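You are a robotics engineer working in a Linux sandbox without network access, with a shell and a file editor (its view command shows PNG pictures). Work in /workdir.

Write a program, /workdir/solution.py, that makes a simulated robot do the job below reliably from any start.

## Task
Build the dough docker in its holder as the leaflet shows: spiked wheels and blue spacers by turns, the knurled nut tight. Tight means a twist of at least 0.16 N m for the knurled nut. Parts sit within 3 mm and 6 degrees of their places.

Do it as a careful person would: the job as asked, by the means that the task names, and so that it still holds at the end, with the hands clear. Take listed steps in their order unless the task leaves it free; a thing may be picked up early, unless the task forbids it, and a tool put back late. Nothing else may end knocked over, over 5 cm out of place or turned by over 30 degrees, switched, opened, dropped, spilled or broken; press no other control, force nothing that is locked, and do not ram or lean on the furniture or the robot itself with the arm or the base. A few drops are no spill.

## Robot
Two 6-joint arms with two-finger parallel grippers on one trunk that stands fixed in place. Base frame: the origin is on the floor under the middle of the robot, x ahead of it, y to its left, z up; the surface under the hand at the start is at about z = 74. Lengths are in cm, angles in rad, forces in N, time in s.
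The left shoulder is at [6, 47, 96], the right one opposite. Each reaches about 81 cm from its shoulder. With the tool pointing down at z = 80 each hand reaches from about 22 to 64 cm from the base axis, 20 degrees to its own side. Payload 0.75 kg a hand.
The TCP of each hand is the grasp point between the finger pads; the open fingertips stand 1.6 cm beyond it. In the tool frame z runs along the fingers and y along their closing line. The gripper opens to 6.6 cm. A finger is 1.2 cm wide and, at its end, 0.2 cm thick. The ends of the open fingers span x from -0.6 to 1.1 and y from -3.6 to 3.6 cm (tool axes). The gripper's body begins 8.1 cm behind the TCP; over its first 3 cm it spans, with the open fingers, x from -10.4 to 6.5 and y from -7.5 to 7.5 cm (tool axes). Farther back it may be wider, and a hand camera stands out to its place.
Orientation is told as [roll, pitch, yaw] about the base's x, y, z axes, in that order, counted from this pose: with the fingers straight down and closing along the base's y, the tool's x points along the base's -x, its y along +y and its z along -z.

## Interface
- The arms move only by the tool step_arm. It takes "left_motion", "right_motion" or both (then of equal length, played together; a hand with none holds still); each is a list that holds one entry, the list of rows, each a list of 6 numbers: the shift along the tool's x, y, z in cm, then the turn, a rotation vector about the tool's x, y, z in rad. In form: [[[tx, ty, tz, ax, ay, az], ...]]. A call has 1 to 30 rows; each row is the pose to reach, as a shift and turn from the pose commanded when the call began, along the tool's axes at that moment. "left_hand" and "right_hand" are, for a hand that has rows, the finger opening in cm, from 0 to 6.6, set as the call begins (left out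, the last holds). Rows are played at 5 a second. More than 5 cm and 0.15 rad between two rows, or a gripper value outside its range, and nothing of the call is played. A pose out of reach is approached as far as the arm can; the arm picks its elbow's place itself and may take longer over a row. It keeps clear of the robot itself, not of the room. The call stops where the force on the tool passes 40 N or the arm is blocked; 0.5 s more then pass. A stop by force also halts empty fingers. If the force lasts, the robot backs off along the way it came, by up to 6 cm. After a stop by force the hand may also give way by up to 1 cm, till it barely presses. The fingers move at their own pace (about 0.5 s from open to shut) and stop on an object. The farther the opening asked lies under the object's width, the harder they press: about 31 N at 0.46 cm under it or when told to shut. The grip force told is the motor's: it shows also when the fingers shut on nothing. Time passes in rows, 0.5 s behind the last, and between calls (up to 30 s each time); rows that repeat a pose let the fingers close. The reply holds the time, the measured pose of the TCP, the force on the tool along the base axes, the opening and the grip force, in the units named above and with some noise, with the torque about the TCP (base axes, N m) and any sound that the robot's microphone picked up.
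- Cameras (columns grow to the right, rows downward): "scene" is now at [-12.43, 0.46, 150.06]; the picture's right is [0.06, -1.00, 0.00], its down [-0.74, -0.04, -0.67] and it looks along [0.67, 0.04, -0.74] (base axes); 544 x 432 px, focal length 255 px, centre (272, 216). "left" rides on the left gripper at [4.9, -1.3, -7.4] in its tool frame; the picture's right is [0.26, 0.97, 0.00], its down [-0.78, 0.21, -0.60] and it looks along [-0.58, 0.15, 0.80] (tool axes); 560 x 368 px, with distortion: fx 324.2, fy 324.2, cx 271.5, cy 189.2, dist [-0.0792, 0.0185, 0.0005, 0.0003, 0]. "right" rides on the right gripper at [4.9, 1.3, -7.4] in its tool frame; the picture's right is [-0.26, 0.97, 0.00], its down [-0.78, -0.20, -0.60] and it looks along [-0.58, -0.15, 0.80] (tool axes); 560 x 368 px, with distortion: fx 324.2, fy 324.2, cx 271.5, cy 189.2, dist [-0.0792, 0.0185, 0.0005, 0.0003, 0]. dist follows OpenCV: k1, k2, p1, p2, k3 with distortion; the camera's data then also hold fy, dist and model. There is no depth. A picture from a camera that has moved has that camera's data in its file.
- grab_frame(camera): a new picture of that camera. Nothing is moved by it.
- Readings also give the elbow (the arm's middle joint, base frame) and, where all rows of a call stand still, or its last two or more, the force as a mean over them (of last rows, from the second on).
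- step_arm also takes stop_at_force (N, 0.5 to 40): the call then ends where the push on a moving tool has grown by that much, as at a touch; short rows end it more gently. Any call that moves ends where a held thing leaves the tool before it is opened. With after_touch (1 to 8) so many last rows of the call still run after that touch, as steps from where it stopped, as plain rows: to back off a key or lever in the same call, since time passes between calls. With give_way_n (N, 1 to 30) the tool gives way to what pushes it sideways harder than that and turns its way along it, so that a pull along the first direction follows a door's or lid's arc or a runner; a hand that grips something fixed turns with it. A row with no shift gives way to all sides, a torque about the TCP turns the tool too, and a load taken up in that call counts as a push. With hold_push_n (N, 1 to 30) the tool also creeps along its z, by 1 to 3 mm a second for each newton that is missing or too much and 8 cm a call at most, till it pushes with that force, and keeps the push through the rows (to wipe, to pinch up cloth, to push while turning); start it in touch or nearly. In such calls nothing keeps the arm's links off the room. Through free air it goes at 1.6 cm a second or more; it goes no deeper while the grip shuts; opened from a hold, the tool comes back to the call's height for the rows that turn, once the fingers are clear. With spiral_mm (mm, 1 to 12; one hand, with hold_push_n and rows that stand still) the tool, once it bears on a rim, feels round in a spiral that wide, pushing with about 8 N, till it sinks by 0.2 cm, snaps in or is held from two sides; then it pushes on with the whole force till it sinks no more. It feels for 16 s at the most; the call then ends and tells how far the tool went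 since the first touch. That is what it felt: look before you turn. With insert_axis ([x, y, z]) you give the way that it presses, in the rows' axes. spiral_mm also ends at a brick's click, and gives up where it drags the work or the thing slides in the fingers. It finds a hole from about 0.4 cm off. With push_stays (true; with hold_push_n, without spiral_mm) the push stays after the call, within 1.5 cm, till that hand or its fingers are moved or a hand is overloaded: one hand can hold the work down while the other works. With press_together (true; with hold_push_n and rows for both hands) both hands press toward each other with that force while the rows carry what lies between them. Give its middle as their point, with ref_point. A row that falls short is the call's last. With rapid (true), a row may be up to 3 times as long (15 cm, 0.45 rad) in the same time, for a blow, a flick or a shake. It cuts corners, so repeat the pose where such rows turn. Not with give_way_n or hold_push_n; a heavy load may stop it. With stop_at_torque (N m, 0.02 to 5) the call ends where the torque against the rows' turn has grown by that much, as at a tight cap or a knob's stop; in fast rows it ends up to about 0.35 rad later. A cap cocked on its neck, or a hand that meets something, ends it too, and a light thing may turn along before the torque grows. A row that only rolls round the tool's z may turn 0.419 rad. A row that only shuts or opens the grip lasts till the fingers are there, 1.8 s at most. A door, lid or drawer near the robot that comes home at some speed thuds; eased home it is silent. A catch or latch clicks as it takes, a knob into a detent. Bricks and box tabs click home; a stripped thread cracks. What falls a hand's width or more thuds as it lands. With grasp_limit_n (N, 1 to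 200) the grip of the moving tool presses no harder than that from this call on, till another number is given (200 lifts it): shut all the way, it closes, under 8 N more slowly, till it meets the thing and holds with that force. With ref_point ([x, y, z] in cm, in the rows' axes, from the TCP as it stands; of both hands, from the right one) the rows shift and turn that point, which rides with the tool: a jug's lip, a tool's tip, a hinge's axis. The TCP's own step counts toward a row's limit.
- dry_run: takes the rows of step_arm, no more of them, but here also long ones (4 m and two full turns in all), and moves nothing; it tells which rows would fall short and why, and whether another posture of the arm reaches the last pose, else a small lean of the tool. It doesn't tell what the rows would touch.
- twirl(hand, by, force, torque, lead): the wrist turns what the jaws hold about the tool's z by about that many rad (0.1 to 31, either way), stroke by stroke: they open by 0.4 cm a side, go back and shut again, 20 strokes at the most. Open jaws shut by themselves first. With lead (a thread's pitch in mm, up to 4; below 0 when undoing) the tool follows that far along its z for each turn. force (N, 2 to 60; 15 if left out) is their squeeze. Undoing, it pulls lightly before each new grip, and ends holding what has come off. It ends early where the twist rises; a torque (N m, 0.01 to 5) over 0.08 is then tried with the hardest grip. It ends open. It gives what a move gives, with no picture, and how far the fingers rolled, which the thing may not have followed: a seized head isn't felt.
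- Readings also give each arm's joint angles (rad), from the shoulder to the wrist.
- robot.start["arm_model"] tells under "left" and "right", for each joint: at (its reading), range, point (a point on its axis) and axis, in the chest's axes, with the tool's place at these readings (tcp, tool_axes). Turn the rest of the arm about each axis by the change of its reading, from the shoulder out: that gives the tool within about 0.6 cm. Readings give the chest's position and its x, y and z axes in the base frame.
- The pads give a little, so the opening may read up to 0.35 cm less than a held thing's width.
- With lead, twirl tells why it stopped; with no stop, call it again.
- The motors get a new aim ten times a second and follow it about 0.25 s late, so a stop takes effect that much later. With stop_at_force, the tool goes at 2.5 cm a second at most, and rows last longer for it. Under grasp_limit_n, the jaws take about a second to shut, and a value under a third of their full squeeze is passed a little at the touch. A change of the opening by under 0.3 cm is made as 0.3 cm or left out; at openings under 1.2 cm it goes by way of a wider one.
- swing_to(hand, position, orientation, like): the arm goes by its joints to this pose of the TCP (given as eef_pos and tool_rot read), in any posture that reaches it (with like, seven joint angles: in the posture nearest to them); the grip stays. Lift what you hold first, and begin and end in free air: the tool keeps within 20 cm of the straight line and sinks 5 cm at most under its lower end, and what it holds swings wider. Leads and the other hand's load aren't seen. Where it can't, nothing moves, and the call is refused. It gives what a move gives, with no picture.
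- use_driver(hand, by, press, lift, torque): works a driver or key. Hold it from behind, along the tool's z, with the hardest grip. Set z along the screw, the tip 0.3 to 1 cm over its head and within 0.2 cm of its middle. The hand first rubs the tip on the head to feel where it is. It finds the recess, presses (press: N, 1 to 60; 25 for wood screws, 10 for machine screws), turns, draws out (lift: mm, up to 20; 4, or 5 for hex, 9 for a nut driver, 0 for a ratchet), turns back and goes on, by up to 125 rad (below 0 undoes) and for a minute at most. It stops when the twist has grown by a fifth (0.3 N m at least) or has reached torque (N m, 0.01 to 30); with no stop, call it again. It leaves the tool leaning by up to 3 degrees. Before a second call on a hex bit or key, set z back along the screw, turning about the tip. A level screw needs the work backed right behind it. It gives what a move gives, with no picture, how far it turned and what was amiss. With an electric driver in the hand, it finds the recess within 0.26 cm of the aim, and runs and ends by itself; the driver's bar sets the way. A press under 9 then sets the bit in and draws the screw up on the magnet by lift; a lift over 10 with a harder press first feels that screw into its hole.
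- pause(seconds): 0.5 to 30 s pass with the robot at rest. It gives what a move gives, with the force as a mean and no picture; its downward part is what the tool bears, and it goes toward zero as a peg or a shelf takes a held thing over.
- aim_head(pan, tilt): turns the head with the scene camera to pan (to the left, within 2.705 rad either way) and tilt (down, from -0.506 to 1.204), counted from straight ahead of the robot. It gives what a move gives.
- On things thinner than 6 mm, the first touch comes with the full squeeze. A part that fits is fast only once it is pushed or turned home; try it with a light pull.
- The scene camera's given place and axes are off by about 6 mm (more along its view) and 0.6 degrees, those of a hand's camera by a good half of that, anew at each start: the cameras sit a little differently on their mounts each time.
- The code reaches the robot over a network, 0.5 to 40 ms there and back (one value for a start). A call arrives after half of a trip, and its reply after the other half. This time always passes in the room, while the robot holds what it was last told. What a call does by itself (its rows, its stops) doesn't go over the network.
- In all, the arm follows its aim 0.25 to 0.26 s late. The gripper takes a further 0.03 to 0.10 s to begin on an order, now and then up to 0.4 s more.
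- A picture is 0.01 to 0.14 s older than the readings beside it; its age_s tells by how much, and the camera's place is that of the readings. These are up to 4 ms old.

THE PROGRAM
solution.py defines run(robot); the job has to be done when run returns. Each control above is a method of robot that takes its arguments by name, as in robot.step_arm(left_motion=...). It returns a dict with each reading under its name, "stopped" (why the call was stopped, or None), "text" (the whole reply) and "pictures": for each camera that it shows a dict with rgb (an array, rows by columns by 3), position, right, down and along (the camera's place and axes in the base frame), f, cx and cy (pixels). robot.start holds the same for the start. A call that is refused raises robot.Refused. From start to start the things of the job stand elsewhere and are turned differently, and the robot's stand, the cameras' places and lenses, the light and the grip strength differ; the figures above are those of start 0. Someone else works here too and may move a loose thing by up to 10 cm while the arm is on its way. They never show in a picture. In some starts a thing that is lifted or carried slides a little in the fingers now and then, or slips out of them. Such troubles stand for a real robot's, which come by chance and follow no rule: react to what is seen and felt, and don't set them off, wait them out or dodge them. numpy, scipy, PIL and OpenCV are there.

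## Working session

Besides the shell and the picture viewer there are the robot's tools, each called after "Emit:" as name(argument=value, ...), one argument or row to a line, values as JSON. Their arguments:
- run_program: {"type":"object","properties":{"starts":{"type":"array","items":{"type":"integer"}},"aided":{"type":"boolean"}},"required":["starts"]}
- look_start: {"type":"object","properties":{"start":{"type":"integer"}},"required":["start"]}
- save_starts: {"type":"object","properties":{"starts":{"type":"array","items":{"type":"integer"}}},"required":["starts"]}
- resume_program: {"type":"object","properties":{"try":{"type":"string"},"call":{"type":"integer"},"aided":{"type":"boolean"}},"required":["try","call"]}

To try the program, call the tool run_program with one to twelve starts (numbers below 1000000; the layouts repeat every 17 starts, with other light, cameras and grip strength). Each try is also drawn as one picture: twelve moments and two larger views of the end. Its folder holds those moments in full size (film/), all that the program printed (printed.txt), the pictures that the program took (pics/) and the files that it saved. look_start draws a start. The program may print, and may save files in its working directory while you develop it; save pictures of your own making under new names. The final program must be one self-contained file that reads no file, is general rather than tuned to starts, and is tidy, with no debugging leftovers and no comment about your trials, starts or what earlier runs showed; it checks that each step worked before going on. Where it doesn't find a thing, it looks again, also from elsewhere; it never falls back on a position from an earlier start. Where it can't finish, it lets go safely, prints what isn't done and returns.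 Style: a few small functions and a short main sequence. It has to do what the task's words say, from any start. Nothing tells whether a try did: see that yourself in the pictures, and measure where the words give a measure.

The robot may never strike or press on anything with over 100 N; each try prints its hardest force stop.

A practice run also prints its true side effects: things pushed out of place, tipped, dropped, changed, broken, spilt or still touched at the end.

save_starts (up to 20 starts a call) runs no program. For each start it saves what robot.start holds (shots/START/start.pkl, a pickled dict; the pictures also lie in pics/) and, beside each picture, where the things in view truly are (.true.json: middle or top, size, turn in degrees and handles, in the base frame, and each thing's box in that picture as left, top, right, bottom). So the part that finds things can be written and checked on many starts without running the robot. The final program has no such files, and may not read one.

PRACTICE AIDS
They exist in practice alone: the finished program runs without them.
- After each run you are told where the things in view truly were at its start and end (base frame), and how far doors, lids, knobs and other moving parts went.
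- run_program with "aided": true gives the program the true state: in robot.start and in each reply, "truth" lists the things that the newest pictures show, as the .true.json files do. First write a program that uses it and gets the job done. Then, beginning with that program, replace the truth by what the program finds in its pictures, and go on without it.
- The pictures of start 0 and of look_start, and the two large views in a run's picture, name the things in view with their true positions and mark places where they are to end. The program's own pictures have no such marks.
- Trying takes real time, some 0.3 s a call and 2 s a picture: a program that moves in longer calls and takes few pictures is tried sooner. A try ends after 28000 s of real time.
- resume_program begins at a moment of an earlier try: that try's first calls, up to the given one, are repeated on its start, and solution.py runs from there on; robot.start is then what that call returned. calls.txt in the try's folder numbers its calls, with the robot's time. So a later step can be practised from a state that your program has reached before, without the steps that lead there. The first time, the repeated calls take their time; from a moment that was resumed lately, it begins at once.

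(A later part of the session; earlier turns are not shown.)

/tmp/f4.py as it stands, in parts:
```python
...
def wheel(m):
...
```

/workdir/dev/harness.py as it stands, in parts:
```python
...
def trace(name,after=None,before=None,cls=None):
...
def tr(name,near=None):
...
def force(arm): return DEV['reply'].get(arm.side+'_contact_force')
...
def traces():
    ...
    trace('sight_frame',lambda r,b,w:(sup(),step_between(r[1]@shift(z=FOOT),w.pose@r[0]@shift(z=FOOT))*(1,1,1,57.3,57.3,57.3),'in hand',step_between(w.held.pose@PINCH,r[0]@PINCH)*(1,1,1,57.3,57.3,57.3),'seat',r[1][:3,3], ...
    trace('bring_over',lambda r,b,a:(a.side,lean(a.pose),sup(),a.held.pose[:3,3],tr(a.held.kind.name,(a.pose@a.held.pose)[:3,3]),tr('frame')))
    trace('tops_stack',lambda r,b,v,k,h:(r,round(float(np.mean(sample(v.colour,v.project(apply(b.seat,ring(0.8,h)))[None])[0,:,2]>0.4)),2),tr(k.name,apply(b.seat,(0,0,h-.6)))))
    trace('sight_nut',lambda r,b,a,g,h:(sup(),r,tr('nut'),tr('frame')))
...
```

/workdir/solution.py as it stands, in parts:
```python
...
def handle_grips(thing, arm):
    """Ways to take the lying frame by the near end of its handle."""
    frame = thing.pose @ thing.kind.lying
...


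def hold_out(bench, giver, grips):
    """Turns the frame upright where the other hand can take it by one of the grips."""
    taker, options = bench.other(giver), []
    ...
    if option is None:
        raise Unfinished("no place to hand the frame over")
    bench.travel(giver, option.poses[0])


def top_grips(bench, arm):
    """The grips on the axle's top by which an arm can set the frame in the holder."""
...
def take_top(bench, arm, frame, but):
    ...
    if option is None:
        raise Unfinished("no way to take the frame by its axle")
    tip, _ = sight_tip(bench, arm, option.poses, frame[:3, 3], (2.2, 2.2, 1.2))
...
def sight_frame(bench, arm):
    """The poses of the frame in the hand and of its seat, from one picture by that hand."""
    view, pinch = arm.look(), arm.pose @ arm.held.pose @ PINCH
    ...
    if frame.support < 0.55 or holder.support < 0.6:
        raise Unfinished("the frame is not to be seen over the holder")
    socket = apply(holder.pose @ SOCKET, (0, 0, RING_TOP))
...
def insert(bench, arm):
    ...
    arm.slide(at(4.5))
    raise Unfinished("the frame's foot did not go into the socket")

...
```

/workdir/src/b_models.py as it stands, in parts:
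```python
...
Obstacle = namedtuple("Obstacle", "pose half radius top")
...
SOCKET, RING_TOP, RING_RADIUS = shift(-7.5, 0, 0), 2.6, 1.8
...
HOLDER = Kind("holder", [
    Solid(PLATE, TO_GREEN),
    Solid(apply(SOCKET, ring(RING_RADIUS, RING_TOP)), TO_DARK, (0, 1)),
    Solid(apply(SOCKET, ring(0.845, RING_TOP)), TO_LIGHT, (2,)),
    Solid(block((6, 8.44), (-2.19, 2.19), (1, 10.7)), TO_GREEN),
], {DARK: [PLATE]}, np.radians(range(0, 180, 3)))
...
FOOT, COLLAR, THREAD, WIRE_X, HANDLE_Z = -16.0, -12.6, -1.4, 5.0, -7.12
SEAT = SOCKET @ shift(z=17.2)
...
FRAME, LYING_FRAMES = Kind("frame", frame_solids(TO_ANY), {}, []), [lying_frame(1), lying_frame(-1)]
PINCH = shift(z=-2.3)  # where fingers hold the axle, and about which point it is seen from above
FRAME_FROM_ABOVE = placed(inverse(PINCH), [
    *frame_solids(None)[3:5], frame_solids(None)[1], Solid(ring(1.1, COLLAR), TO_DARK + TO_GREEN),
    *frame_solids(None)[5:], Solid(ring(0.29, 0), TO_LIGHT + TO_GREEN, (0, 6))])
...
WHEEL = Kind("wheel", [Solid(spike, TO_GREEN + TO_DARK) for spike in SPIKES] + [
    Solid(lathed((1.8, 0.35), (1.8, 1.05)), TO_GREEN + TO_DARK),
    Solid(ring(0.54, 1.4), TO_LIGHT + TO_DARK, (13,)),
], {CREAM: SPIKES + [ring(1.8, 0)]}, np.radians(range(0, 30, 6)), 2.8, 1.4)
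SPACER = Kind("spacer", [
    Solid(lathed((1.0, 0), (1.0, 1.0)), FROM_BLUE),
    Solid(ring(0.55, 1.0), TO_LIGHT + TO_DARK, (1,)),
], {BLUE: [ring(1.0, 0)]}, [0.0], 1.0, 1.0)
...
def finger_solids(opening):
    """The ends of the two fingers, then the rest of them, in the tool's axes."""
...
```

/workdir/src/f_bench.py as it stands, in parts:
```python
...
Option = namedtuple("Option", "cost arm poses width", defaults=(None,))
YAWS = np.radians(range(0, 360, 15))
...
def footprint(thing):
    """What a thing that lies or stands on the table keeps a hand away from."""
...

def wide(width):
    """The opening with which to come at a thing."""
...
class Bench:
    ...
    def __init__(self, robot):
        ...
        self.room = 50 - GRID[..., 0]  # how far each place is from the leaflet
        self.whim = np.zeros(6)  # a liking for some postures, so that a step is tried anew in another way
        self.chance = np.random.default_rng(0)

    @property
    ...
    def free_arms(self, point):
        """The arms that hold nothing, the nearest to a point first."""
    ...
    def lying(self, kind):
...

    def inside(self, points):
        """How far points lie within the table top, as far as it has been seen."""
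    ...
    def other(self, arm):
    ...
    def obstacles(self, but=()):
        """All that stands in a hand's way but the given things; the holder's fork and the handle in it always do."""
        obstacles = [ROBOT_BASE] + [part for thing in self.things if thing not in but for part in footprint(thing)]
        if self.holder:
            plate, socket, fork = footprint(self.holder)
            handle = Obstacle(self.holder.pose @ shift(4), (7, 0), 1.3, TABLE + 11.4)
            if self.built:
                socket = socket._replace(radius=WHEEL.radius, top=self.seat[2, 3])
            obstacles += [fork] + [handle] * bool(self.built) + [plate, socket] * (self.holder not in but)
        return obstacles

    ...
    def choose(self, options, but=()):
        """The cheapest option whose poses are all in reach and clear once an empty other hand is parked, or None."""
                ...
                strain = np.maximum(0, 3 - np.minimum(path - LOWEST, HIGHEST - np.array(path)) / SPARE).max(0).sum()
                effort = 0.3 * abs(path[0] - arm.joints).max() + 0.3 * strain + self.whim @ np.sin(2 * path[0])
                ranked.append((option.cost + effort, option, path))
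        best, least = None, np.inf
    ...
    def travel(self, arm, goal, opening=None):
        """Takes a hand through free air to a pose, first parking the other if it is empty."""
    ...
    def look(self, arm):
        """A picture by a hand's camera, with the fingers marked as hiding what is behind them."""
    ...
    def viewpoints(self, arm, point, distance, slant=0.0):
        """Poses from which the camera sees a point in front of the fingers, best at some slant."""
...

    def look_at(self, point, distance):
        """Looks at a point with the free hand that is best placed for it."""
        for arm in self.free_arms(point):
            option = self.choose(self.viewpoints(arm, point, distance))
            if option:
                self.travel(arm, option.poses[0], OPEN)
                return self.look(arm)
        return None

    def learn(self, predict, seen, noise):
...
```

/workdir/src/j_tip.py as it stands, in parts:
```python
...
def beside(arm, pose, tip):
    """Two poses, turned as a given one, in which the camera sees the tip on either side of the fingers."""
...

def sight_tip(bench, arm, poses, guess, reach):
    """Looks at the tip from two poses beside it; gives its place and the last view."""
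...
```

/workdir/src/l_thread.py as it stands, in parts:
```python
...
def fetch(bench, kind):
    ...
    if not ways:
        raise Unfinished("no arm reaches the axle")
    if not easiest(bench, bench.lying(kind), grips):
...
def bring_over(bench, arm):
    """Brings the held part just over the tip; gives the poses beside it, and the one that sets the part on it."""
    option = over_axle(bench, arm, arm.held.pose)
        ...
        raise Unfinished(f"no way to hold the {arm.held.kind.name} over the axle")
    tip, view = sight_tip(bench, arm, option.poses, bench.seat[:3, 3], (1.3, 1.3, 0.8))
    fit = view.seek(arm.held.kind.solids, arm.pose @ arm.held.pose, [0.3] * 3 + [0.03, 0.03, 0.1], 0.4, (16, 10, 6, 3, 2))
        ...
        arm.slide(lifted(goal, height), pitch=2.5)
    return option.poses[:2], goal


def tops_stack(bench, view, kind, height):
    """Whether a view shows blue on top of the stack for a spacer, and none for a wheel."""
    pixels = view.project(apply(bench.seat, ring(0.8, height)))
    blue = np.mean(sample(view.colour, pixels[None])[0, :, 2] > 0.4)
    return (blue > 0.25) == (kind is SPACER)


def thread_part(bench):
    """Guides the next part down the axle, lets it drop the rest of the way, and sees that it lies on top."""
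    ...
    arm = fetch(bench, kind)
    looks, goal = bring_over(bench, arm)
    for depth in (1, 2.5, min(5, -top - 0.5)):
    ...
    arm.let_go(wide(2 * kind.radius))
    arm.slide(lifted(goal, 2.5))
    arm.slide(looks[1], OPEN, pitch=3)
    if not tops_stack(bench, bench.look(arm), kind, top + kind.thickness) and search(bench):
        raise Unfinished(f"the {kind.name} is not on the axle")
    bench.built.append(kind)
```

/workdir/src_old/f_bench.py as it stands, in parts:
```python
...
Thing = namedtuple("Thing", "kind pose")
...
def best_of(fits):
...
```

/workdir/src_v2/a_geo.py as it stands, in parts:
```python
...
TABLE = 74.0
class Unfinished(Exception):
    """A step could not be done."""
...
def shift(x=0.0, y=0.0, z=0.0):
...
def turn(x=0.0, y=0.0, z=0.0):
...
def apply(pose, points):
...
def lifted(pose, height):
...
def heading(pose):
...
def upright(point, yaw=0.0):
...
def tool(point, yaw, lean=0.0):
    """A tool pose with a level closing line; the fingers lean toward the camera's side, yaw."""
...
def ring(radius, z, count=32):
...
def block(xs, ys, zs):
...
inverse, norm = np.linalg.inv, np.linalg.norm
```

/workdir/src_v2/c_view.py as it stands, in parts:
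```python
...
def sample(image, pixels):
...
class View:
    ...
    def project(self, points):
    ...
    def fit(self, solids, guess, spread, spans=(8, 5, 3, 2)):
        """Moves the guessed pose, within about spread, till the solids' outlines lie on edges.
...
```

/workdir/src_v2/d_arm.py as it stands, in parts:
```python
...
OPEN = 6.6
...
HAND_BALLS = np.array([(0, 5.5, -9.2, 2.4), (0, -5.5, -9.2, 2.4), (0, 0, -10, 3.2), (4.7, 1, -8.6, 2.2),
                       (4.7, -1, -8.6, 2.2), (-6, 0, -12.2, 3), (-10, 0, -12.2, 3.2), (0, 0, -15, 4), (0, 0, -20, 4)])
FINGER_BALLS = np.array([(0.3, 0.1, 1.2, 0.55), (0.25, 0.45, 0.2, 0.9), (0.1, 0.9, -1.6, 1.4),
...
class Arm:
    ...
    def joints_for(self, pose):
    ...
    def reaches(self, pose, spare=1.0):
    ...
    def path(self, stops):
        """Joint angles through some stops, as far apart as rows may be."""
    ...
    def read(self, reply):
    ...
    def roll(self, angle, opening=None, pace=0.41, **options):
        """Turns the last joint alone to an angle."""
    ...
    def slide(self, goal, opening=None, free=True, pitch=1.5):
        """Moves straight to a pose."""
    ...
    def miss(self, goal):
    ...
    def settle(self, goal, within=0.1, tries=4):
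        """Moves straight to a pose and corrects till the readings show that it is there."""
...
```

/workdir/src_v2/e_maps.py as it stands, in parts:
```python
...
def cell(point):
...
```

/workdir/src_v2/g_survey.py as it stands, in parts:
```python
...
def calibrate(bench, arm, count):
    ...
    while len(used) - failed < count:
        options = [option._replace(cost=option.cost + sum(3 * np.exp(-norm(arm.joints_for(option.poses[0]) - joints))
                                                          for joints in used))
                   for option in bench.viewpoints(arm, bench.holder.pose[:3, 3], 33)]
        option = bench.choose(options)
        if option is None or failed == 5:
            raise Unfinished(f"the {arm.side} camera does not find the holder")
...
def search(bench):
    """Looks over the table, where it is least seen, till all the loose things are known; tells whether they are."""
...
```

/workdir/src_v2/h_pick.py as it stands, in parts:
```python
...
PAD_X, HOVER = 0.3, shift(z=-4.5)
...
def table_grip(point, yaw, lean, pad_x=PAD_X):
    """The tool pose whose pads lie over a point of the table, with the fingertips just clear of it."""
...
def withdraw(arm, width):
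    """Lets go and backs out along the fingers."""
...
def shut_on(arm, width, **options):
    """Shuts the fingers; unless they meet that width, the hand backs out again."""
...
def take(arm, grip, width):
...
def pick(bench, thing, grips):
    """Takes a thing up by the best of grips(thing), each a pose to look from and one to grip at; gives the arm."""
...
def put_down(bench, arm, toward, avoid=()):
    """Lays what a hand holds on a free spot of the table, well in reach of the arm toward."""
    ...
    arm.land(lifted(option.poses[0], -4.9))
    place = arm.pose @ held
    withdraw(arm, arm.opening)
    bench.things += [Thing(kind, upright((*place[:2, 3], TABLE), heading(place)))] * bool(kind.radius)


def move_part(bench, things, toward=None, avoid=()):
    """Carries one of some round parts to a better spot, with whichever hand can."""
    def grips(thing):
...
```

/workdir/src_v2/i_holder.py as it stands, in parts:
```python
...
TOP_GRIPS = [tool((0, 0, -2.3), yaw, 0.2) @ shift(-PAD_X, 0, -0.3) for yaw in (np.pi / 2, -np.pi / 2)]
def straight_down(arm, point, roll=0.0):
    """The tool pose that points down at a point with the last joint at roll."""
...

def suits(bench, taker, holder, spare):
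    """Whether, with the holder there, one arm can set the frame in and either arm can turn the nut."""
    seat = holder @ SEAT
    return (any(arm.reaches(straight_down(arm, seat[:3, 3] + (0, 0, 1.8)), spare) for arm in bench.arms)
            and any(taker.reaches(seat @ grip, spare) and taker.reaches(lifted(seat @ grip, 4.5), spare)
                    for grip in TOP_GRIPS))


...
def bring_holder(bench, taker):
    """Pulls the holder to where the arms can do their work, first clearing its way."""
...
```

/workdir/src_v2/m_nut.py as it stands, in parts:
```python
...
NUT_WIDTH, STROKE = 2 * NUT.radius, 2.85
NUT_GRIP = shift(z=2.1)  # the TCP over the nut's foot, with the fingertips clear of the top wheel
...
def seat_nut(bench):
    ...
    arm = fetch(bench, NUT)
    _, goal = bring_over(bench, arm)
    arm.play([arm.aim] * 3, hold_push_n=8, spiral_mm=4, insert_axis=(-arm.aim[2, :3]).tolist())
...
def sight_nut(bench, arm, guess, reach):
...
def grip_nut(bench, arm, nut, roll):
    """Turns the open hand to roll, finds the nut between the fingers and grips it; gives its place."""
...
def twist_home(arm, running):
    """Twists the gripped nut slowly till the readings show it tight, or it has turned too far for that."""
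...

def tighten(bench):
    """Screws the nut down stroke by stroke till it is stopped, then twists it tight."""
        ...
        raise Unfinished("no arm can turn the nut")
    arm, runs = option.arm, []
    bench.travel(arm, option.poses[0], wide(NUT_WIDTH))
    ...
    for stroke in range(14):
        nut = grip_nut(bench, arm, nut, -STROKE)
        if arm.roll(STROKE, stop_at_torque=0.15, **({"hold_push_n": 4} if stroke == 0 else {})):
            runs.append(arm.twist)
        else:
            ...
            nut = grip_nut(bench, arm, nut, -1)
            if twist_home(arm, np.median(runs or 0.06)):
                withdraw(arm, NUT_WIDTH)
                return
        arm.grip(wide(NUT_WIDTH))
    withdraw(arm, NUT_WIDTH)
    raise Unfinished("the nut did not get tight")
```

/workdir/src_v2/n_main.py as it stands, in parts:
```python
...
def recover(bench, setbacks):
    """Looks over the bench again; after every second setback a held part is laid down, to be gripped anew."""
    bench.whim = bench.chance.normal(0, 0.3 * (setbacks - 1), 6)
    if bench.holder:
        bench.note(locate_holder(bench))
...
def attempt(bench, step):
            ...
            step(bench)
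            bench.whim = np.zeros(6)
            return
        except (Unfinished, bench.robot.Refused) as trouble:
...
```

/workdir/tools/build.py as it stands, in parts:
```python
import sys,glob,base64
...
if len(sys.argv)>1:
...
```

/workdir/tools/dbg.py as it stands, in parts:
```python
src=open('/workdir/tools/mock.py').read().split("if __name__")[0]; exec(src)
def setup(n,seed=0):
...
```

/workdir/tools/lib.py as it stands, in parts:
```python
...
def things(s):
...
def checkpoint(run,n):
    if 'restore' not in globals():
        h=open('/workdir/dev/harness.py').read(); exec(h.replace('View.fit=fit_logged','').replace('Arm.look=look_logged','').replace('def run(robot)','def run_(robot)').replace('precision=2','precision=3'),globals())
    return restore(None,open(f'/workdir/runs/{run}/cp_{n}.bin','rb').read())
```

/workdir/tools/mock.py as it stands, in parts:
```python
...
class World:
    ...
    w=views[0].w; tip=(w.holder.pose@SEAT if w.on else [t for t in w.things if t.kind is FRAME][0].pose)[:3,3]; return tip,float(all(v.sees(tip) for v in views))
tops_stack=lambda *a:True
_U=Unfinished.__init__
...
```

```bash
cd /workdir && cp -r src src_v3 && python3 - <<'EOF'
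import re
def sub(f,a,b):
    s=open(f'src/{f}').read(); assert s.count(a)==1,(f,a,s.count(a)); open(f'src/{f}','w').write(s.replace(a,b))
sub('d_arm.py','(-10, 0, -12.2, 3.2)','(-10, 0, -12.2, 4.2)')
sub('f_bench.py','''        self.whim = np.zeros(6)  # a liking for some postures, so that a step is tried anew in another way
        self.chance = np.random.default_rng(0)
''','''        self.shunned = []  # postures in which the present step went wrong
        self.chance = np.random.default_rng(0)
''')
sub('f_bench.py','''                effort = 0.3 * abs(path[0] - arm.joints).max() + 0.3 * strain + self.whim @ np.sin(2 * path[0])
''','''                effort = 0.3 * abs(path[0] - arm.joints).max() + 0.3 * strain + likeness(path[0], self.shunned, 2)
''')
sub('f_bench.py','''def wide(width):''','''def likeness(joints, postures, falloff):
    """A cost for being near any of some postures."""
    return sum(3 * np.exp(-falloff * norm(joints - posture)) for posture in postures)


def wide(width):''')
sub('f_bench.py','''        if self.holder:
            plate, socket, fork = footprint(self.holder)
            handle = Obstacle(self.holder.pose @ shift(4), (7, 0), 1.3, TABLE + 11.4)
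            if self.built:
                socket = socket._replace(radius=WHEEL.radius, top=self.seat[2, 3])
            obstacles += [fork] + [handle] * bool(self.built) + [plate, socket] * (self.holder not in but)
''','''        if self.holder:
            plate, socket, fork = footprint(self.holder)
            if not self.frame_is_out():
                socket = socket._replace(radius=WHEEL.radius, top=self.seat[2, 3])
                obstacles.append(Obstacle(self.holder.pose @ shift(4), (7, 0), 1.3, TABLE + 11.4))
            obstacles += [fork] + [plate, socket] * (self.holder not in but)
''')
sub('f_bench.py','''    def inside(self, points):''','''    def frame_is_out(self):
        """Whether the frame is known to lie on the table or to be in a hand."""
        return bool(self.lying(FRAME)) or any(arm.held and arm.held.kind is FRAME for arm in self.arms)

    def inside(self, points):''')
sub('f_bench.py','''    def look_at(self, point, distance):
        """Looks at a point with the free hand that is best placed for it."""
        for arm in self.free_arms(point):
            option = self.choose(self.viewpoints(arm, point, distance))
            if option:
                self.travel(arm, option.poses[0], OPEN)
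                return self.look(arm)
        return None
''','''    def look_at(self, point, distance, slant=0.0):
        """Looks at a point with the free hand that is best placed for it, if any is."""
        option = self.choose([one for arm in self.free_arms(point) for one in self.viewpoints(arm, point, distance, slant)])
        if option:
            self.travel(option.arm, option.poses[0], OPEN)
        return option and self.look(option.arm)
''')
sub('g_survey.py','''        options = [option._replace(cost=option.cost + sum(3 * np.exp(-norm(arm.joints_for(option.poses[0]) - joints))
                                                          for joints in used))
                   for option in bench.viewpoints(arm, bench.holder.pose[:3, 3], 33)]
        option = bench.choose(options)
''','''        option = bench.choose([one._replace(cost=one.cost + likeness(arm.joints_for(one.poses[0]), used, 1))
                               for one in bench.viewpoints(arm, bench.holder.pose[:3, 3], 33)])
''')
sub('h_pick.py','''    place = arm.pose @ held
    withdraw(arm, arm.opening)
    bench.things += [Thing(kind, upright((*place[:2, 3], TABLE), heading(place)))] * bool(kind.radius)
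''','''    place = arm.pose @ held
    withdraw(arm, arm.opening)
    if kind is FRAME:
        kind = max(LYING_FRAMES, key=lambda frame: (place @ inverse(frame.lying))[2, 2])
        place = place @ inverse(kind.lying)
    bench.things.append(Thing(kind, upright((*place[:2, 3], TABLE), heading(place))))
''')
sub('i_holder.py','''def suits(bench, taker, holder, spare):
    """Whether, with the holder there, one arm can set the frame in and either arm can turn the nut."""
    seat = holder @ SEAT
    return (any(arm.reaches(straight_down(arm, seat[:3, 3] + (0, 0, 1.8)), spare) for arm in bench.arms)
            and any(taker.reaches(seat @ grip, spare) and taker.reaches(lifted(seat @ grip, 4.5), spare)
                    for grip in TOP_GRIPS))
''','''def top_grips(bench, arm, seat, spare=1.0):
    """The grips by which an arm can set the frame on a seat, with the back of the hand clear of the leaflet."""
    return [grip for grip in TOP_GRIPS if bench.room[cell(apply(seat @ grip, HAND_BALLS[6, :3]))] > -2
            and arm.reaches(seat @ grip, spare) and arm.reaches(lifted(seat @ grip, 5), spare)]


def suits(bench, taker, holder, spare):
    """Whether, with the holder there, one arm can set the frame in and either arm can turn the nut."""
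    seat = holder @ SEAT
    return top_grips(bench, taker, seat, spare) and any(
        arm.reaches(straight_down(arm, seat[:3, 3] + (0, 0, 1.8)), spare) for arm in bench.arms)
''')
sub('j_tip.py','''def sight_tip(bench, arm, poses, guess, reach):''','''def sight_tip(bench, arm, poses, guess, reach=(1.3, 1.3, 0.8)):''')
EOF
cat > src/k_frame.py <<'EOF'


# ---------------------------------------------------------------- the frame

HANDLE_WIDTH, AXLE_WIDTH = 2.6, 1.0


def handle_grips(thing, arm):
    """Ways to take the lying frame by the near end of its handle."""
    frame = thing.pose @ thing.kind.lying
    point = np.r_[apply(frame, (9.9, 0, HANDLE_Z))[:2], thing.pose[2, 3]]
    grips = [(abs(lean) + flip, table_grip(point, heading(frame) + flip * np.pi, lean))
             for lean in (-0.7, -0.5, -0.25, 0, 0.25, 0.5) for flip in (0, 1)]
    return [Option(cost, arm, [grip @ shift(z=-9), grip], HANDLE_WIDTH) for cost, grip in grips]


def hold_out(bench, giver, grips):
    """Turns the frame upright where the other hand can take it by one of the grips."""
    taker, options = bench.other(giver), []
    for point in block((34, 41), (-9, 0, 9), (TABLE + 24, TABLE + 29)):
        for yaw in YAWS:
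            for tilt in (0, -0.3, 0.3):
                frame = upright(point, yaw) @ turn(x=tilt)
                pose = frame @ inverse(giver.held.pose)
                if giver.reaches(pose) and any(
                        all(taker.reaches(stop, 1.5) for stop in [frame @ grip] + beside(taker, frame @ grip, point))
                        for grip in grips):
                    options.append(Option(10 * abs(tilt), giver, [pose, pose @ HOVER @ HOVER]))
    option = bench.choose(options)
    if option is None:
        raise Unfinished("no place to hand the frame over")
    bench.travel(giver, option.poses[0])


def hand_over(bench, giver):
    """Passes the frame from the hand that has its handle to the other, which takes the top of its axle."""
    taker = bench.other(giver)
    grips = top_grips(bench, taker, bench.seat)
    hold_out(bench, giver, grips)
    frame = giver.pose @ giver.held.pose
    option = bench.choose([Option(0, taker, beside(taker, frame @ grip, frame[:3, 3]) + [frame @ grip], AXLE_WIDTH)
                           for grip in grips], [giver.held])
    if option is None:
        raise Unfinished("no way to take the frame by its axle")
    tip, _ = sight_tip(bench, taker, option.poses, frame[:3, 3], (2.2, 2.2, 1.2))
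    error = shift(*tip - frame[:3, 3])
    taker.slide(error @ option.poses[2] @ HOVER)
    take(taker, error @ option.poses[2], AXLE_WIDTH)
    taker.held = Thing(FRAME, inverse(taker.pose) @ error @ frame)
    withdraw(giver, OPEN)
    giver.slide(giver.pose @ HOVER)


def sight_frame(bench, arm):
    """The poses of the frame in the hand and of its seat, from one picture by that hand."""
    view, pinch = arm.look(), arm.pose @ arm.held.pose @ PINCH
    frame = best_of(view.fit(FRAME_FROM_ABOVE, pinch @ turn(x=tilt) @ turn(z=yaw) @ shift(z=drop),
                             [0.08, 0.25, 0.3, 0.05, 0.012, 0.1], (12, 8, 5, 3, 2))
                    for tilt, yaw, drop in block(np.linspace(-0.24, 0.24, 7), np.linspace(-0.3, 0.3, 5), (0, -0.7)))
    view.hide(FRAME.solids, frame.pose @ inverse(PINCH), 2)
    view.hide(finger_solids(arm.opening), arm.pose)
    holder = view.seek(HOLDER.solids, bench.holder.pose, [0.5, 0.5, 0.15, 0.01, 0.01, 0.02], 0.8)
    if frame.support < 0.55 or holder.support < 0.6:
        raise Unfinished("the frame is not to be seen over the holder")
    socket = apply(holder.pose @ SOCKET, (0, 0, RING_TOP))
    return (inverse(arm.pose) @ frame.pose @ inverse(PINCH),
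            upright(socket, heading(holder.pose)) @ shift(z=-RING_TOP) @ inverse(SOCKET) @ SEAT)


def is_seated(bench, arm):
    """Whether the foot of the frame in a hand is seen to be down in the socket."""
    with suppress(Unfinished):
        held, seat = sight_frame(bench, arm)
        foot = apply(inverse(seat) @ arm.pose @ held, (0, 0, FOOT))
        return norm(foot[:2]) < 0.5 and foot[2] < FOOT + 0.75
    return False


def insert(bench, arm):
    """Sets the frame's foot on the socket's rim at a slant, and sweeps it across till it drops in."""
    def at(along, high, slant=0.0, aside=0.0):
        side = np.sign(apply(inverse(seat), arm.shoulder)[0])
        return seat @ shift(side * along, aside, FOOT + high) @ turn(y=side * slant) @ shift(z=-FOOT) @ inverse(held)

    held, seat = arm.held.pose, bench.seat
    nearer = (arm.shoulder - seat[:3, 3]) * (1, 1, 0)
    bench.travel(arm, shift(*5 * nearer / norm(nearer)) @ at(0, 10.5))
    for aside in (0, 0, 0.15, -0.15, 0, 0.25, -0.25):
        for _ in range(4):
            held, seat = sight_frame(bench, arm)
            if arm.miss(at(3, 5)) < 0.7:
                break
            arm.slide(at(3, 5))
        for high in (3.6, 2.9, 2.3):
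            arm.slide(at(-0.45, high, 0.06, aside))
        for along, high, slant, pitch in ((-0.45, 1, 0.06, 0.7), (0.9, 0.7, 0.06, 0.25), (0, 0.1, 0, 0.25)):
            arm.slide(at(along, high, slant, aside), free=False, pitch=pitch)
        if is_seated(bench, arm):
            return
        arm.slide(at(0, 4), free=False)
        arm.slide(at(3, 5))
    raise Unfinished("the frame's foot did not go into the socket")


def set_frame(bench):
    """Takes the frame up by its handle, hands it over, sets it in the holder and sees that it stands there."""
    if bench.frame_is_out():
        holding = next((arm for arm in bench.arms if arm.held), None)
        if holding and holding.held.kind is not FRAME:
            put_down(bench, holding, holding)
            holding = None
        if holding:
            giver = holding if holding.opening > 1.5 * AXLE_WIDTH else bench.other(holding)
        else:
            giver = bench.free_arms(bench.lying(FRAME)[0].pose[:3, 3])[0]
        taker = bench.other(giver)
        bring_holder(bench, taker)
        if not holding:
            pick(bench, next(iter(bench.lying(FRAME)), None), lambda thing: handle_grips(thing, giver))
        if giver.held:
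            hand_over(bench, giver)
        insert(bench, taker)
        withdraw(taker, AXLE_WIDTH)
    tip = bench.seat[:3, 3]
    option = bench.choose([Option(0, arm, beside(arm, tool(tip, yaw, 0.4) @ shift(z=-1.5), tip))
                           for arm in bench.arms for yaw in YAWS])
    if option is None:
        raise Unfinished("no arm reaches the axle")
    sight_tip(bench, option.arm, option.poses, tip)
    bench.built.append(FRAME)
EOF
python3 - <<'EOF'
def sub(f,a,b):
    s=open(f'/workdir/src/{f}').read(); assert s.count(a)==1,(f,a,s.count(a)); open(f'/workdir/src/{f}','w').write(s.replace(a,b))
sub('k_frame.py','tool(tip, yaw, 0.4) @ shift(z=-1.5), tip)','tool(tip, yaw, 0.4), tip)')
sub('l_thread.py','''    """Brings the held part just over the tip; gives the poses beside it, and the one that sets the part on it."""''','''    """Brings the held part just over the tip; gives the pose that sets the part on it."""''')
sub('l_thread.py','bench.seat[:3, 3], (1.3, 1.3, 0.8))','bench.seat[:3, 3])')
sub('l_thread.py','return option.poses[:2], goal','return goal')
sub('l_thread.py','looks, goal = bring_over','goal = bring_over')
sub('m_nut.py','_, goal = bring_over','goal = bring_over')
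sub('l_thread.py','''def tops_stack(bench, view, kind, height):
    """Whether a view shows blue on top of the stack for a spacer, and none for a wheel."""
    pixels = view.project(apply(bench.seat, ring(0.8, height)))
    blue = np.mean(sample(view.colour, pixels[None])[0, :, 2] > 0.4)
    return (blue > 0.25) == (kind is SPACER)
''','''def tops_stack(bench, view, kind, height):
    """Whether a view shows blue on top of the stack for a spacer, and a light face for a wheel."""
    pixels = view.project(apply(bench.seat, [ring(radius, height) for radius in (0.7, 1.0, 1.3)]))
    light, _, blue = cv2.split(sample(view.colour, pixels))
    if np.mean(blue > 0.4) > 0.12:
        return kind is SPACER
    return kind is WHEEL and np.median(light[2]) > np.median(view.colour[..., 0]) - 0.2
''')
sub('l_thread.py','''    arm.slide(lifted(goal, 2.5))
    arm.slide(looks[1], OPEN, pitch=3)
    if not tops_stack(bench, bench.look(arm), kind, top + kind.thickness) and search(bench):
        raise Unfinished(f"the {kind.name} is not on the axle")
''','''    arm.slide(lifted(goal, 4))
    top += kind.thickness
    views = (bench.look_at(apply(bench.seat, (0, 0, top)), 15 - top, slant) for slant in (0.3, 0.6, 0))
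    if not any(view and tops_stack(bench, view, kind, top) for view in views) and search(bench):
        raise Unfinished(f"the {kind.name} is not on the axle")
''')
sub('m_nut.py','''def tighten(bench):''','''def straighten(bench, arm, upright_nut):
    """Moves the nut back to where it was while the frame stood upright, for the twist tilts the frame."""
    nut = upright_nut
    for _ in range(4):
        arm.roll(-STROKE, wide(NUT_WIDTH))
        nut = sight_nut(bench, arm, nut, 1.0)
        back = (upright_nut - nut) * (1, 1, 0)
        if norm(back) < 0.14:
            break
        arm.settle(straight_down(arm, nut + NUT_GRIP[:3, 3], -STROKE), 0.2, 3)
        shut_on(arm, NUT_WIDTH)
        arm.slide(shift(*1.2 * back) @ arm.pose, free=False, pitch=0.2)
        arm.grip(wide(NUT_WIDTH))


def tighten(bench):''')
sub('m_nut.py','''    arm, runs = option.arm, []''','''    arm, runs, places = option.arm, [], []''')
sub('m_nut.py','''        nut = grip_nut(bench, arm, nut, -STROKE)
''','''        nut = grip_nut(bench, arm, nut, -STROKE)
        places.append(nut)
''')
sub('m_nut.py','''            if twist_home(arm, np.median(runs or 0.06)):
                withdraw(arm, NUT_WIDTH)
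''','''            if twist_home(arm, np.median(runs or 0.06)):
                arm.grip(wide(NUT_WIDTH))
                straighten(bench, arm, np.r_[np.median(places, axis=0)[:2], nut[2]])
                withdraw(arm, NUT_WIDTH)
''')
sub('n_main.py','''    bench.whim = bench.chance.normal(0, 0.3 * (setbacks - 1), 6)
''','''    bench.shunned += [arm.joints for arm in bench.arms if arm.miss(arm.rest) > 5]
''')
sub('n_main.py','''            bench.whim = np.zeros(6)
''','''            bench.shunned = []
''')
# harness and mock
def sub2(f,a,b):
    s=open(f).read(); assert s.count(a)==1,(f,a,s.count(a)); open(f,'w').write(s.replace(a,b))
sub2('/workdir/tools/mock.py',"tops_stack=lambda *a:True","""tops_stack=lambda b,v,k,h:v.sees(apply(b.seat,(0,0,h)))
def sight_frame(b,a):
    v=a.look(); w=b.robot; seat=w.holder.pose@SEAT
    if not v.sees(apply(seat,(0,0,-14.6))): raise Unfinished('socket not in view')
    return inverse(a.pose)@w.held[a.side][0].pose,seat""")
sub2('/workdir/dev/harness.py',"""round(float(np.mean(sample(v.colour,v.project(apply(b.seat,ring(0.8,h)))[None])[0,:,2]>0.4)),2),""","""*(lambda c:(round(float(np.mean(c[...,2]>.4)),2),round(float(np.median(c[2,:,0])-np.median(v.colour[...,0])),2)))(sample(v.colour,v.project(apply(b.seat,[ring(q,h) for q in (.7,1,1.3)])))),""")
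sub2('/workdir/dev/harness.py',"""    trace('bring_over',""","""    trace('is_seated',lambda r,b,a:(r,force(a)))
    trace('straighten',lambda r,b,a,n:(n,tr('nut'),tr('frame')))
    trace('bring_over',""")
EOF
time python3 tools/mock.py 7 1
```

```text
The dough docker is built and its nut is tight.
== 7/0 on 11 t 434 calls 250 pics 64 cpu 9 pulled 0 socket [44.8  6.6]->[44.8  6.6] yaw -94->-94 {}
The dough docker is built and its nut is tight.
== 1/0 on 11 t 532 calls 291 pics 69 cpu 32 pulled 16 socket [ 40.2 -12. ]->[36.2  3. ] yaw 100->94 {'moved wheel': 1}
real	0m41.385s
user	0m40.845s
sys	0m0.253s
```

```bash
cd /workdir && (timeout 560 python3 tools/mock.py 0 2 3 4 5 6 8 > v/m1.txt 2>&1 &) ; timeout 560 python3 tools/mock.py 9 10 11 12 13 14 15 16 > v/m2.txt 2>&1; sleep 5; cat v/m1.txt v/m2.txt | grep -v "is built"
```

```text
== 0/0 on 11 t 486 calls 275 pics 68 cpu 25 pulled 13 socket [61.7 11.6]->[49.7 15.6] yaw -112->-78 {}
== 2/0 on 11 t 447 calls 252 pics 64 cpu 10 pulled 0 socket [38.   8.5]->[38.   8.5] yaw -90->-90 {}
== 3/0 on 11 t 552 calls 309 pics 71 cpu 45 pulled 14 socket [51.8 -2.6]->[40.8  6.4] yaw -76->-57 {'moved spacer': 2, 'moved wheel': 1}
== 4/0 on 11 t 521 calls 287 pics 69 cpu 33 pulled 13 socket [58.4  9.4]->[45.4 11.4] yaw -104->-67 {'moved spacer': 1}
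== 5/0 on 11 t 501 calls 276 pics 67 cpu 23 pulled 8 socket [46.7  1. ]->[44.7  9. ] yaw -94->-88 {'moved wheel': 1}
== 6/0 on 11 t 590 calls 323 pics 73 cpu 46 pulled 19 socket [60.8  1.5]->[42.1  6.8] yaw -100->-54 {'moved spacer': 3}
== 8/0 on 11 t 534 calls 289 pics 68 cpu 33 pulled 8 socket [42.8 -2.8]->[36.8  3.2] yaw -93->-78 {'moved spacer': 2}
== 9/0 on 11 t 484 calls 267 pics 66 cpu 18 pulled 4 socket [43.9  3.5]->[41.9  7.5] yaw -2->-13 {}
== 10/0 on 11 t 601 calls 327 pics 73 cpu 40 pulled 23 socket [ 45.2 -16.8]->[32.1  1.2] yaw 71->7 {'moved spacer': 1, 'moved wheel': 2}
== 11/0 on 11 t 511 calls 286 pics 70 cpu 26 pulled 20 socket [54.1 -8. ]->[46.4 10.7] yaw 112->111 {}
== 12/0 on 11 t 549 calls 309 pics 71 cpu 48 pulled 12 socket [51.4  1. ]->[40.4  6. ] yaw -90->-63 {'moved wheel': 1, 'moved spacer': 2}
== 13/0 on 11 t 520 calls 288 pics 68 cpu 30 pulled 7 socket [38.4 -7.4]->[34.4 -1.4] yaw 91->78 {'moved wheel': 2}
== 14/0 on 11 t 587 calls 315 pics 72 cpu 34 pulled 19 socket [ 45.3 -16.7]->[33.7 -2.1] yaw 105->76 {'moved wheel': 2}
== 15/0 on 11 t 579 calls 320 pics 72 cpu 37 pulled 17 socket [53.4 -4.6]->[40.4  6.4] yaw -150->-104 {'moved spacer': 2, 'moved wheel': 1, 'moved nut': 1}
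== 16/0 on 11 t 549 calls 302 pics 70 cpu 33 pulled 11 socket [48.4 -2.9]->[40.4  5.1] yaw -77->-64 {'moved spacer': 1, 'moved wheel': 1}
```

```bash
cd /workdir && python3 tools/build.py all
```

```text
built 1719 lines
```

Emit:
run_program(
  starts=[0,3,4,5,6,8,9,10,12,13,14,15],
  aided=true,
)

```text
start 0: the program ran to its end; ended at 745 s after 468 calls; force stops 0; side effects: none; picture: runs/038_start0/film.png
truly, at the start (base frame, cm): docker holder middle [58.9, 4.6, 79.4], turned -112.0 degrees; docker frame middle [56.0, -24.2, 75.3], turned -124.0 degrees; spiked wheel middle [42.8, 28.7, 74.7], turned -82.0 degrees; wheel spacer middle [41.4, 11.1, 74.5], turned 54.0 degrees; spiked wheel middle [35.3, 38.9, 74.7], turned -109.0 degrees; wheel spacer middle [40.9, 6.9, 74.5], turned -101.0 degrees; spiked wheel middle [54.8, 30.5, 74.7], turned -125.0 degrees; wheel spacer middle [44.9, -8.0, 74.5], turned 65.0 degrees; spiked wheel middle [65.5, 37.5, 74.7], turned -98.0 degrees; wheel spacer middle [41.0, -3.9, 74.5], turned 90.0 degrees; spiked wheel middle [65.6, 25.5, 74.7], turned 64.0 degrees; knurled nut middle [39.5, -8.5, 74.7], turned 46.0 degrees
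truly, at the end (base frame, cm): docker holder middle [50.0, 10.8, 79.4], turned -76.0 degrees; docker frame middle [50.3, 9.4, 83.2], turned -76.0 degrees; spiked wheel middle [48.2, 18.0, 81.7], turned -88.0 degrees; spiked wheel middle [48.2, 18.0, 84.0], turned 179.0 degrees; spiked wheel middle [48.2, 18.0, 88.8], turned -137.0 degrees; spiked wheel middle [48.2, 18.0, 79.3], turned -105.0 degrees; spiked wheel middle [48.2, 18.0, 86.4], turned 74.0 degrees; knurled nut middle [48.2, 18.0, 90.5], turned -134.0 degrees
 [-2.4, 1.6, 0.6]
[379 640s]   roll True -0.02 [48.71 17.82 92.26] [1.7, -0.2, 0.1]
[380 640s]   sight_nut {2: 0.93} [48.37 17.89 89.9 ] ([48.3, 18.1, 90.7], -2.0, 0) ([50.3, 9.4, 83.2], -77.0, 0)
[384 645s]   shut_on 2.7 2.55 23.7
[385 648s]   roll True 0.02 [48.38 17.86 92.03] [2.2, -2.8, -1.7]
[387 653s]   roll True -0.03 [48.26 17.86 92.09] [-1.3, 1.4, 0.1]
[388 653s]   sight_nut {2: 0.94} [48.28 17.85 89.74] ([48.2, 18.0, 90.6], 28.0, 0) ([50.3, 9.3, 83.2], -76.0, 0)
[391 657s]   shut_on 2.7 2.55 23.6
[392 660s]   !! step_arm stopped in row 10 (left hand): the torque grew by the amount asked; the commanded pose is now the measured one []
[392 660s]   roll False -0.25 [48.51 18.57 91.74] [-1.5, 2.2, 2.1]
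[394 662s]   roll True -0.03 [48.5  18.25 91.72] [-2.9, 1.9, 0.4]
[395 662s]   sight_nut {2: 0.73} [49.3  18.09 89.52] ([49.1, 18.2, 90.5], -136.0, 4) ([50.5, 9.4, 83.2], -78.0, 4)
[399 668s]   shut_on 2.7 2.59 24.0
[423 690s]   twist_home False 0.05500000000000001 [0.24, 0.24, 0.26, 0.21, 0.19, 0.19, 0.13, 0.16, 0.1, 0.07, 0.05, 0.03, 0.11, 0.13, 0.17, 0.2, 0.16, 0.26, 0.24, 0.2, 0.22, 0.08, 0.01, 0.02]
[425 694s]   roll True -0.04 [49.25 18.2  91.29] [1.9, -1.0, 0.6]
[426 694s]   sight_nut {2: 0.74} [49.81 18.08 89.82] ([49.6, 18.3, 90.5], -137.0, 6) ([50.6, 9.4, 83.2], -79.0, 6)
[429 698s]   shut_on 2.7 2.59 24.4
[430 700s]   !! step_arm stopped in row 4 (left hand): the held thing left the tool; the commanded pose is now the measured one []
[430 700s]   roll False 0.0 [49.23 16.7  91.91] [-1.7, -1.3, -0.9]
[432 703s]   roll True 0.05 [49.25 16.72 91.92] [-1.0, 0.5, -0.6]
[433 703s]   sight_nut {2: 0.61} [50.04 18.25 89.31] ([49.7, 18.3, 90.5], -137.0, 6) ([50.6, 9.4, 83.2], -79.0, 6)
[436 707s]   shut_on 2.7 2.55 23.2
[456 726s]   twist_home True 0.05500000000000001 [-0.07, 0.26, 0.24, 0.24, 0.22, 0.22, 0.23, 0.18, 0.11, 0.15, 0.17, 0.1, 0.11, 0.11, 0.06, 0.08, 0.16, 0.16, 0.26, 0.23, 0.32]
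[458 729s]   roll True 0.0 [50.   18.14 91.51] [1.7, -1.5, 0.4]
[459 729s]   sight_nut {2: 0.72} [49.89 18.08 89.78] ([49.7, 18.3, 90.5], -137.0, 6) ([50.6, 9.4, 83.2], -79.0, 6)
[461 732s]   shut_on 2.7 2.63 23.7
[464 737s]   roll True 0.01 [47.85 17.79 91.72] [3.4, -1.8, 0.0]
[465 737s]   sight_nut {2: 0.91} [48.25 17.84 89.73] ([48.2, 18.0, 90.5], -134.0, 0) ([50.3, 9.4, 83.2], -76.0, 0)
[465 737s]   straighten [48.3  17.86 89.31] ([48.2, 18.0, 90.5], -134.0, 0) ([50.3, 9.4, 83.2], -76.0, 0)
[467 740s] == mark tighten the nut
[468 745s] end; real 2094 cpu 56

start 3: the program ran to its end; ended at 702 s after 419 calls; force stops 1, the hardest at 40 N; side effects: none; picture: runs/038_start3/film.png
truly, at the start (base frame, cm): docker holder middle [53.6, -9.9, 79.4], turned -76.0 degrees; docker frame middle [40.4, -38.8, 75.3], turned -102.0 degrees; spiked wheel middle [42.3, 9.0, 74.7], turned -81.0 degrees; spiked wheel middle [45.2, 37.8, 74.7], turned 153.0 degrees; wheel spacer middle [36.1, -4.7, 74.5], turned 169.0 degrees; spiked wheel middle [34.0, 17.4, 74.7], turned 102.0 degrees; wheel spacer middle [41.2, 0.7, 74.5], turned -55.0 degrees; spiked wheel middle [46.2, 26.6, 74.7], turned 84.0 degrees; wheel spacer middle [42.1, -8.6, 74.5], turned 89.0 degrees; spiked wheel middle [55.9, 15.8, 74.7], turned 20.0 degrees; knurled nut middle [37.7, -15.9, 74.7], turned -160.0 degrees
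truly, at the end (base frame, cm): docker holder middle [48.2, 0.6, 79.4], turned -66.0 degrees; docker frame middle [48.7, -0.7, 83.2], turned -67.0 degrees; spiked wheel middle [45.2, 7.5, 88.8], turned -150.0 degrees; spiked wheel middle [45.2, 7.5, 86.4], turned 60.0 degrees; spiked wheel middle [45.1, 7.5, 81.7], turned -180.0 degrees; spiked wheel middle [45.2, 7.5, 79.3], turned 29.0 degrees; spiked wheel middle [45.2, 7.5, 84.0], turned -1.0 degrees; knurled nut middle [45.2, 7.5, 90.5], turned -80.0 degrees
07 [45.72  7.44 92.84] [3.6, -3.4, -1.2]
[354 609s]   roll True -0.02 [45.72  7.52 92.74] [3.7, -4.6, 0.3]
[355 609s]   sight_nut {2: 0.87} [45.55  7.57 90.28] ([45.2, 7.5, 91.0], -14.0, 0) ([48.7, -0.8, 83.2], -67.0, 0)
[358 613s]   shut_on 2.7 2.55 20.9
[359 616s]   roll True 0.05 [45.62  7.6  92.22] [-0.6, 0.5, 2.7]
[361 622s]   roll True 0.0 [45.54  7.65 92.  ] [-0.9, 0.8, 0.7]
[362 622s]   sight_nut {2: 0.85} [45.62  7.54 90.2 ] ([45.3, 7.5, 90.9], 17.0, 0) ([48.8, -0.8, 83.2], -67.0, 0)
[364 624s]   shut_on 2.7 2.55 21.4
[365 628s]   roll True 0.05 [45.75  7.53 92.44] [1.1, -0.9, -0.2]
[367 633s]   roll True -0.03 [45.71  7.62 92.46] [-1.2, 1.5, -0.5]
[368 633s]   sight_nut {2: 0.87} [45.57  7.56 90.07] ([45.2, 7.5, 90.8], 48.0, 0) ([48.7, -0.8, 83.2], -67.0, 0)
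[372 637s]   shut_on 2.7 2.59 21.2
[373 641s]   roll True 0.06 [45.74  7.64 92.35] [-2.4, 1.2, 0.3]
[375 646s]   roll True 0.0 [45.97  7.51 92.36] [2.4, -2.4, 0.7]
[376 646s]   sight_nut {2: 0.87} [45.79  7.59 89.98] ([45.4, 7.5, 90.7], 80.0, 1) ([48.8, -0.8, 83.2], -67.0, 1)
[378 648s]   shut_on 2.7 2.59 20.8
[379 652s]   roll True 0.04 [45.92  7.64 91.89] [-1.5, 1.0, 0.3]
[381 657s]   roll True -0.04 [45.93  7.63 91.81] [-1.0, 2.3, -1.3]
[382 657s]   sight_nut {2: 0.87} [45.84  7.67 89.85] ([45.5, 7.6, 90.6], 109.0, 1) ([48.8, -0.7, 83.2], -67.0, 1)
[383 659s]   shut_on 2.7 2.59 21.3
[384 661s]   !! step_arm stopped in row 11 (left hand): the torque grew by the amount asked; the commanded pose is now the measured one []
[384 661s]   roll False -0.29 [46.38  8.58 91.74] [-4.3, 7.1, 4.0]
[386 664s]   roll True -0.02 [46.16  7.98 91.76] [0.3, 1.2, -0.9]
[387 664s]   sight_nut {2: 0.89} [45.59  7.49 89.71] ([45.2, 7.4, 90.5], -80.0, 0) ([48.8, -0.8, 83.2], -67.0, 0)
[391 669s]   shut_on 2.7 2.62 20.7
[406 683s]   twist_home True 0.055 [-0.02, 0.05, 0.16, 0.09, 0.18, 0.14, 0.12, 0.09, 0.09, 0.08, 0.11, 0.17, 0.24, 0.22, 0.29, 0.28, 0.28]
[408 687s]   roll True -0.04 [45.63  7.31 91.55] [0.9, 0.0, -0.2]
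[409 687s]   sight_nut {2: 0.85} [45.82  7.68 89.7 ] ([45.5, 7.6, 90.5], -80.0, 1) ([48.8, -0.7, 83.2], -67.0, 1)
[412 691s]   shut_on 2.7 2.55 21.3
[415 694s]   roll True -0.04 [45.47  7.45 91.93] [2.3, -2.6, -0.7]
[416 694s]   sight_nut {2: 0.9} [45.48  7.57 89.73] ([45.2, 7.5, 90.5], -80.0, 0) ([48.7, -0.7, 83.2], -67.0, 0)
[416 694s]   straighten [45.57  7.56 89.71] ([45.2, 7.5, 90.5], -80.0, 0) ([48.7, -0.7, 83.2], -67.0, 0)
[418 697s] == mark tighten the nut
[419 702s] end; real 1593 cpu 63

start 4: the program ran to its end; ended at 720 s after 420 calls; force stops 0; side effects: none; picture: runs/038_start4/film.png
truly, at the start (base frame, cm): docker holder middle [56.6, 2.1, 79.4], turned -104.0 degrees; docker frame middle [55.0, -29.3, 75.3], turned -118.0 degrees; spiked wheel middle [44.8, 24.2, 74.7], turned 177.0 degrees; wheel spacer middle [36.8, 7.9, 74.5], turned 20.0 degrees; spiked wheel middle [43.9, 32.0, 74.7], turned -91.0 degrees; wheel spacer middle [35.2, 1.0, 74.5], turned -151.0 degrees; spiked wheel middle [52.4, 21.7, 74.7], turned 12.0 degrees; wheel spacer middle [53.2, -14.0, 74.5], turned -4.0 degrees; spiked wheel middle [53.5, 39.1, 74.7], turned 63.0 degrees; wheel spacer middle [44.1, -5.2, 74.5], turned 159.0 degrees; spiked wheel middle [62.8, 27.3, 74.7], turned -16.0 degrees; knurled nut middle [42.4, -10.8, 74.7], turned 154.0 degrees
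truly, at the end (base frame, cm): docker holder middle [48.7, 3.8, 79.4], turned -67.0 degrees; docker frame middle [49.3, 2.5, 83.2], turned -67.0 degrees; spiked wheel middle [45.8, 10.6, 84.0], turned -120.0 degrees; spiked wheel middle [45.7, 10.7, 88.8], turned 165.0 degrees; spiked wheel middle [45.7, 10.6, 86.4], turned 32.0 degrees; spiked wheel middle [45.7, 10.7, 81.7], turned -15.0 degrees; spiked wheel middle [45.7, 10.7, 79.3], turned -30.0 degrees; leaflet middle [86.2, 4.1, 87.3], turned -90.0 degrees
] score 0.6
[392 655s]   bring_over left -0.01 {2: 0.82} [ 0.21 -0.04  1.74] ([44.9, 10.2, 92.5], -75.0, 1) ([49.1, 2.4, 83.2], -64.0, 5)
[394 674s] SETBACK the nut did not go onto the tip @ attempt>seat_nut
[396 677s]   locate_holder [47.58  4.55] -66.7 true ([48.7, 3.8, 79.4], -67.0, 0)
[398 683s]   learn_from_holder True {13: 0.9}
[398 683s]   calibrate right [49.12  4.25] -66.0 true ([48.7, 3.8, 79.4], -67.0, 0)
[398 683s]   search True {}
[403 693s]   find_tip [46.12 11.25 90.99] off [ 0.05  0.16 -0.21] score 0.71
[406 697s]   bring_over left -0.02 {2: 0.57} [ 0.58 -0.18  1.33] ([46.4, 10.9, 92.3], 14.0, 17) ([49.3, 2.4, 83.2], -67.0, 0)
[407 703s]   !! step_arm stopped in row 3 (left hand): it sank and bears again, or is held from two sides; the commanded pose is now the measured one []
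[409 706s] == mark put on the nut
[411 710s]   sight_nut {2: 0.63} [46.41  9.84 91.22] None ([49.3, 2.5, 83.2], -67.0, 0)
[413 712s]   roll True 0.01 [46.    9.28 93.74] [-3.6, 3.3, -0.7]
[414 712s]   sight_nut {2: 0.63} [46.95  9.79 90.84] None ([49.3, 2.5, 83.2], -67.0, 0)
[420 720s] SETBACK the fingers did not get hold @ attempt>tighten>grip_nut>shut_on
Traceback (most recent call last):
  File "solution.py", line 1546, in attempt
    step(bench)
    ~~~~^^^^^^^
  File "solution.py", line 1510, in tighten
    nut = grip_nut(bench, arm, nut, -STROKE)
  File "solution.py", line 1467, in grip_nut
    shut_on(arm, NUT_WIDTH, grasp_limit_n=25)
    ~~~~~~~^^^^^^^^^^^^^^^^^^^^^^^^^^^^^^^^^^
  File "solution.py", line 1645, in g
    r=f(*a,**k)
  File "solution.py", line 1001, in shut_on
    raise Unfinished("the fingers did not get hold")
<run_path>.Unfinished: the fingers did not get hold

During handling of the above exception, another exception occurred:

Traceback (most recent call last):
  File "solution.py", line 1712, in run
    DEV['bench']=b; experiment(b)
                    ~~~~~~~~~~^^^
  File "solution.py", line 1718, in experiment
    def experiment(b): steps(b)
                       ~~~~~^^^
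  File "solution.py", line 1706, in steps
    attempt(b,step); mark(b,name,step=k+1)
    ~~~~~~~^^^^^^^^
  File "solution.py", line 1550, in attempt
    print("Setback:", trouble)
    ~~~~~^^^^^^^^^^^^^^^^^^^^^
  File "solution.py", line 1701, in pr
    if DEV['setbacks']>=DEV.get('limit',5): raise KeyError('too many setbacks')
                                            ^^^^^^^^^^^^^^^^^^^^^^^^^^^^^^^^^^^
KeyError: 'too many setbacks'
[420 720s] end; real 1606 cpu 69

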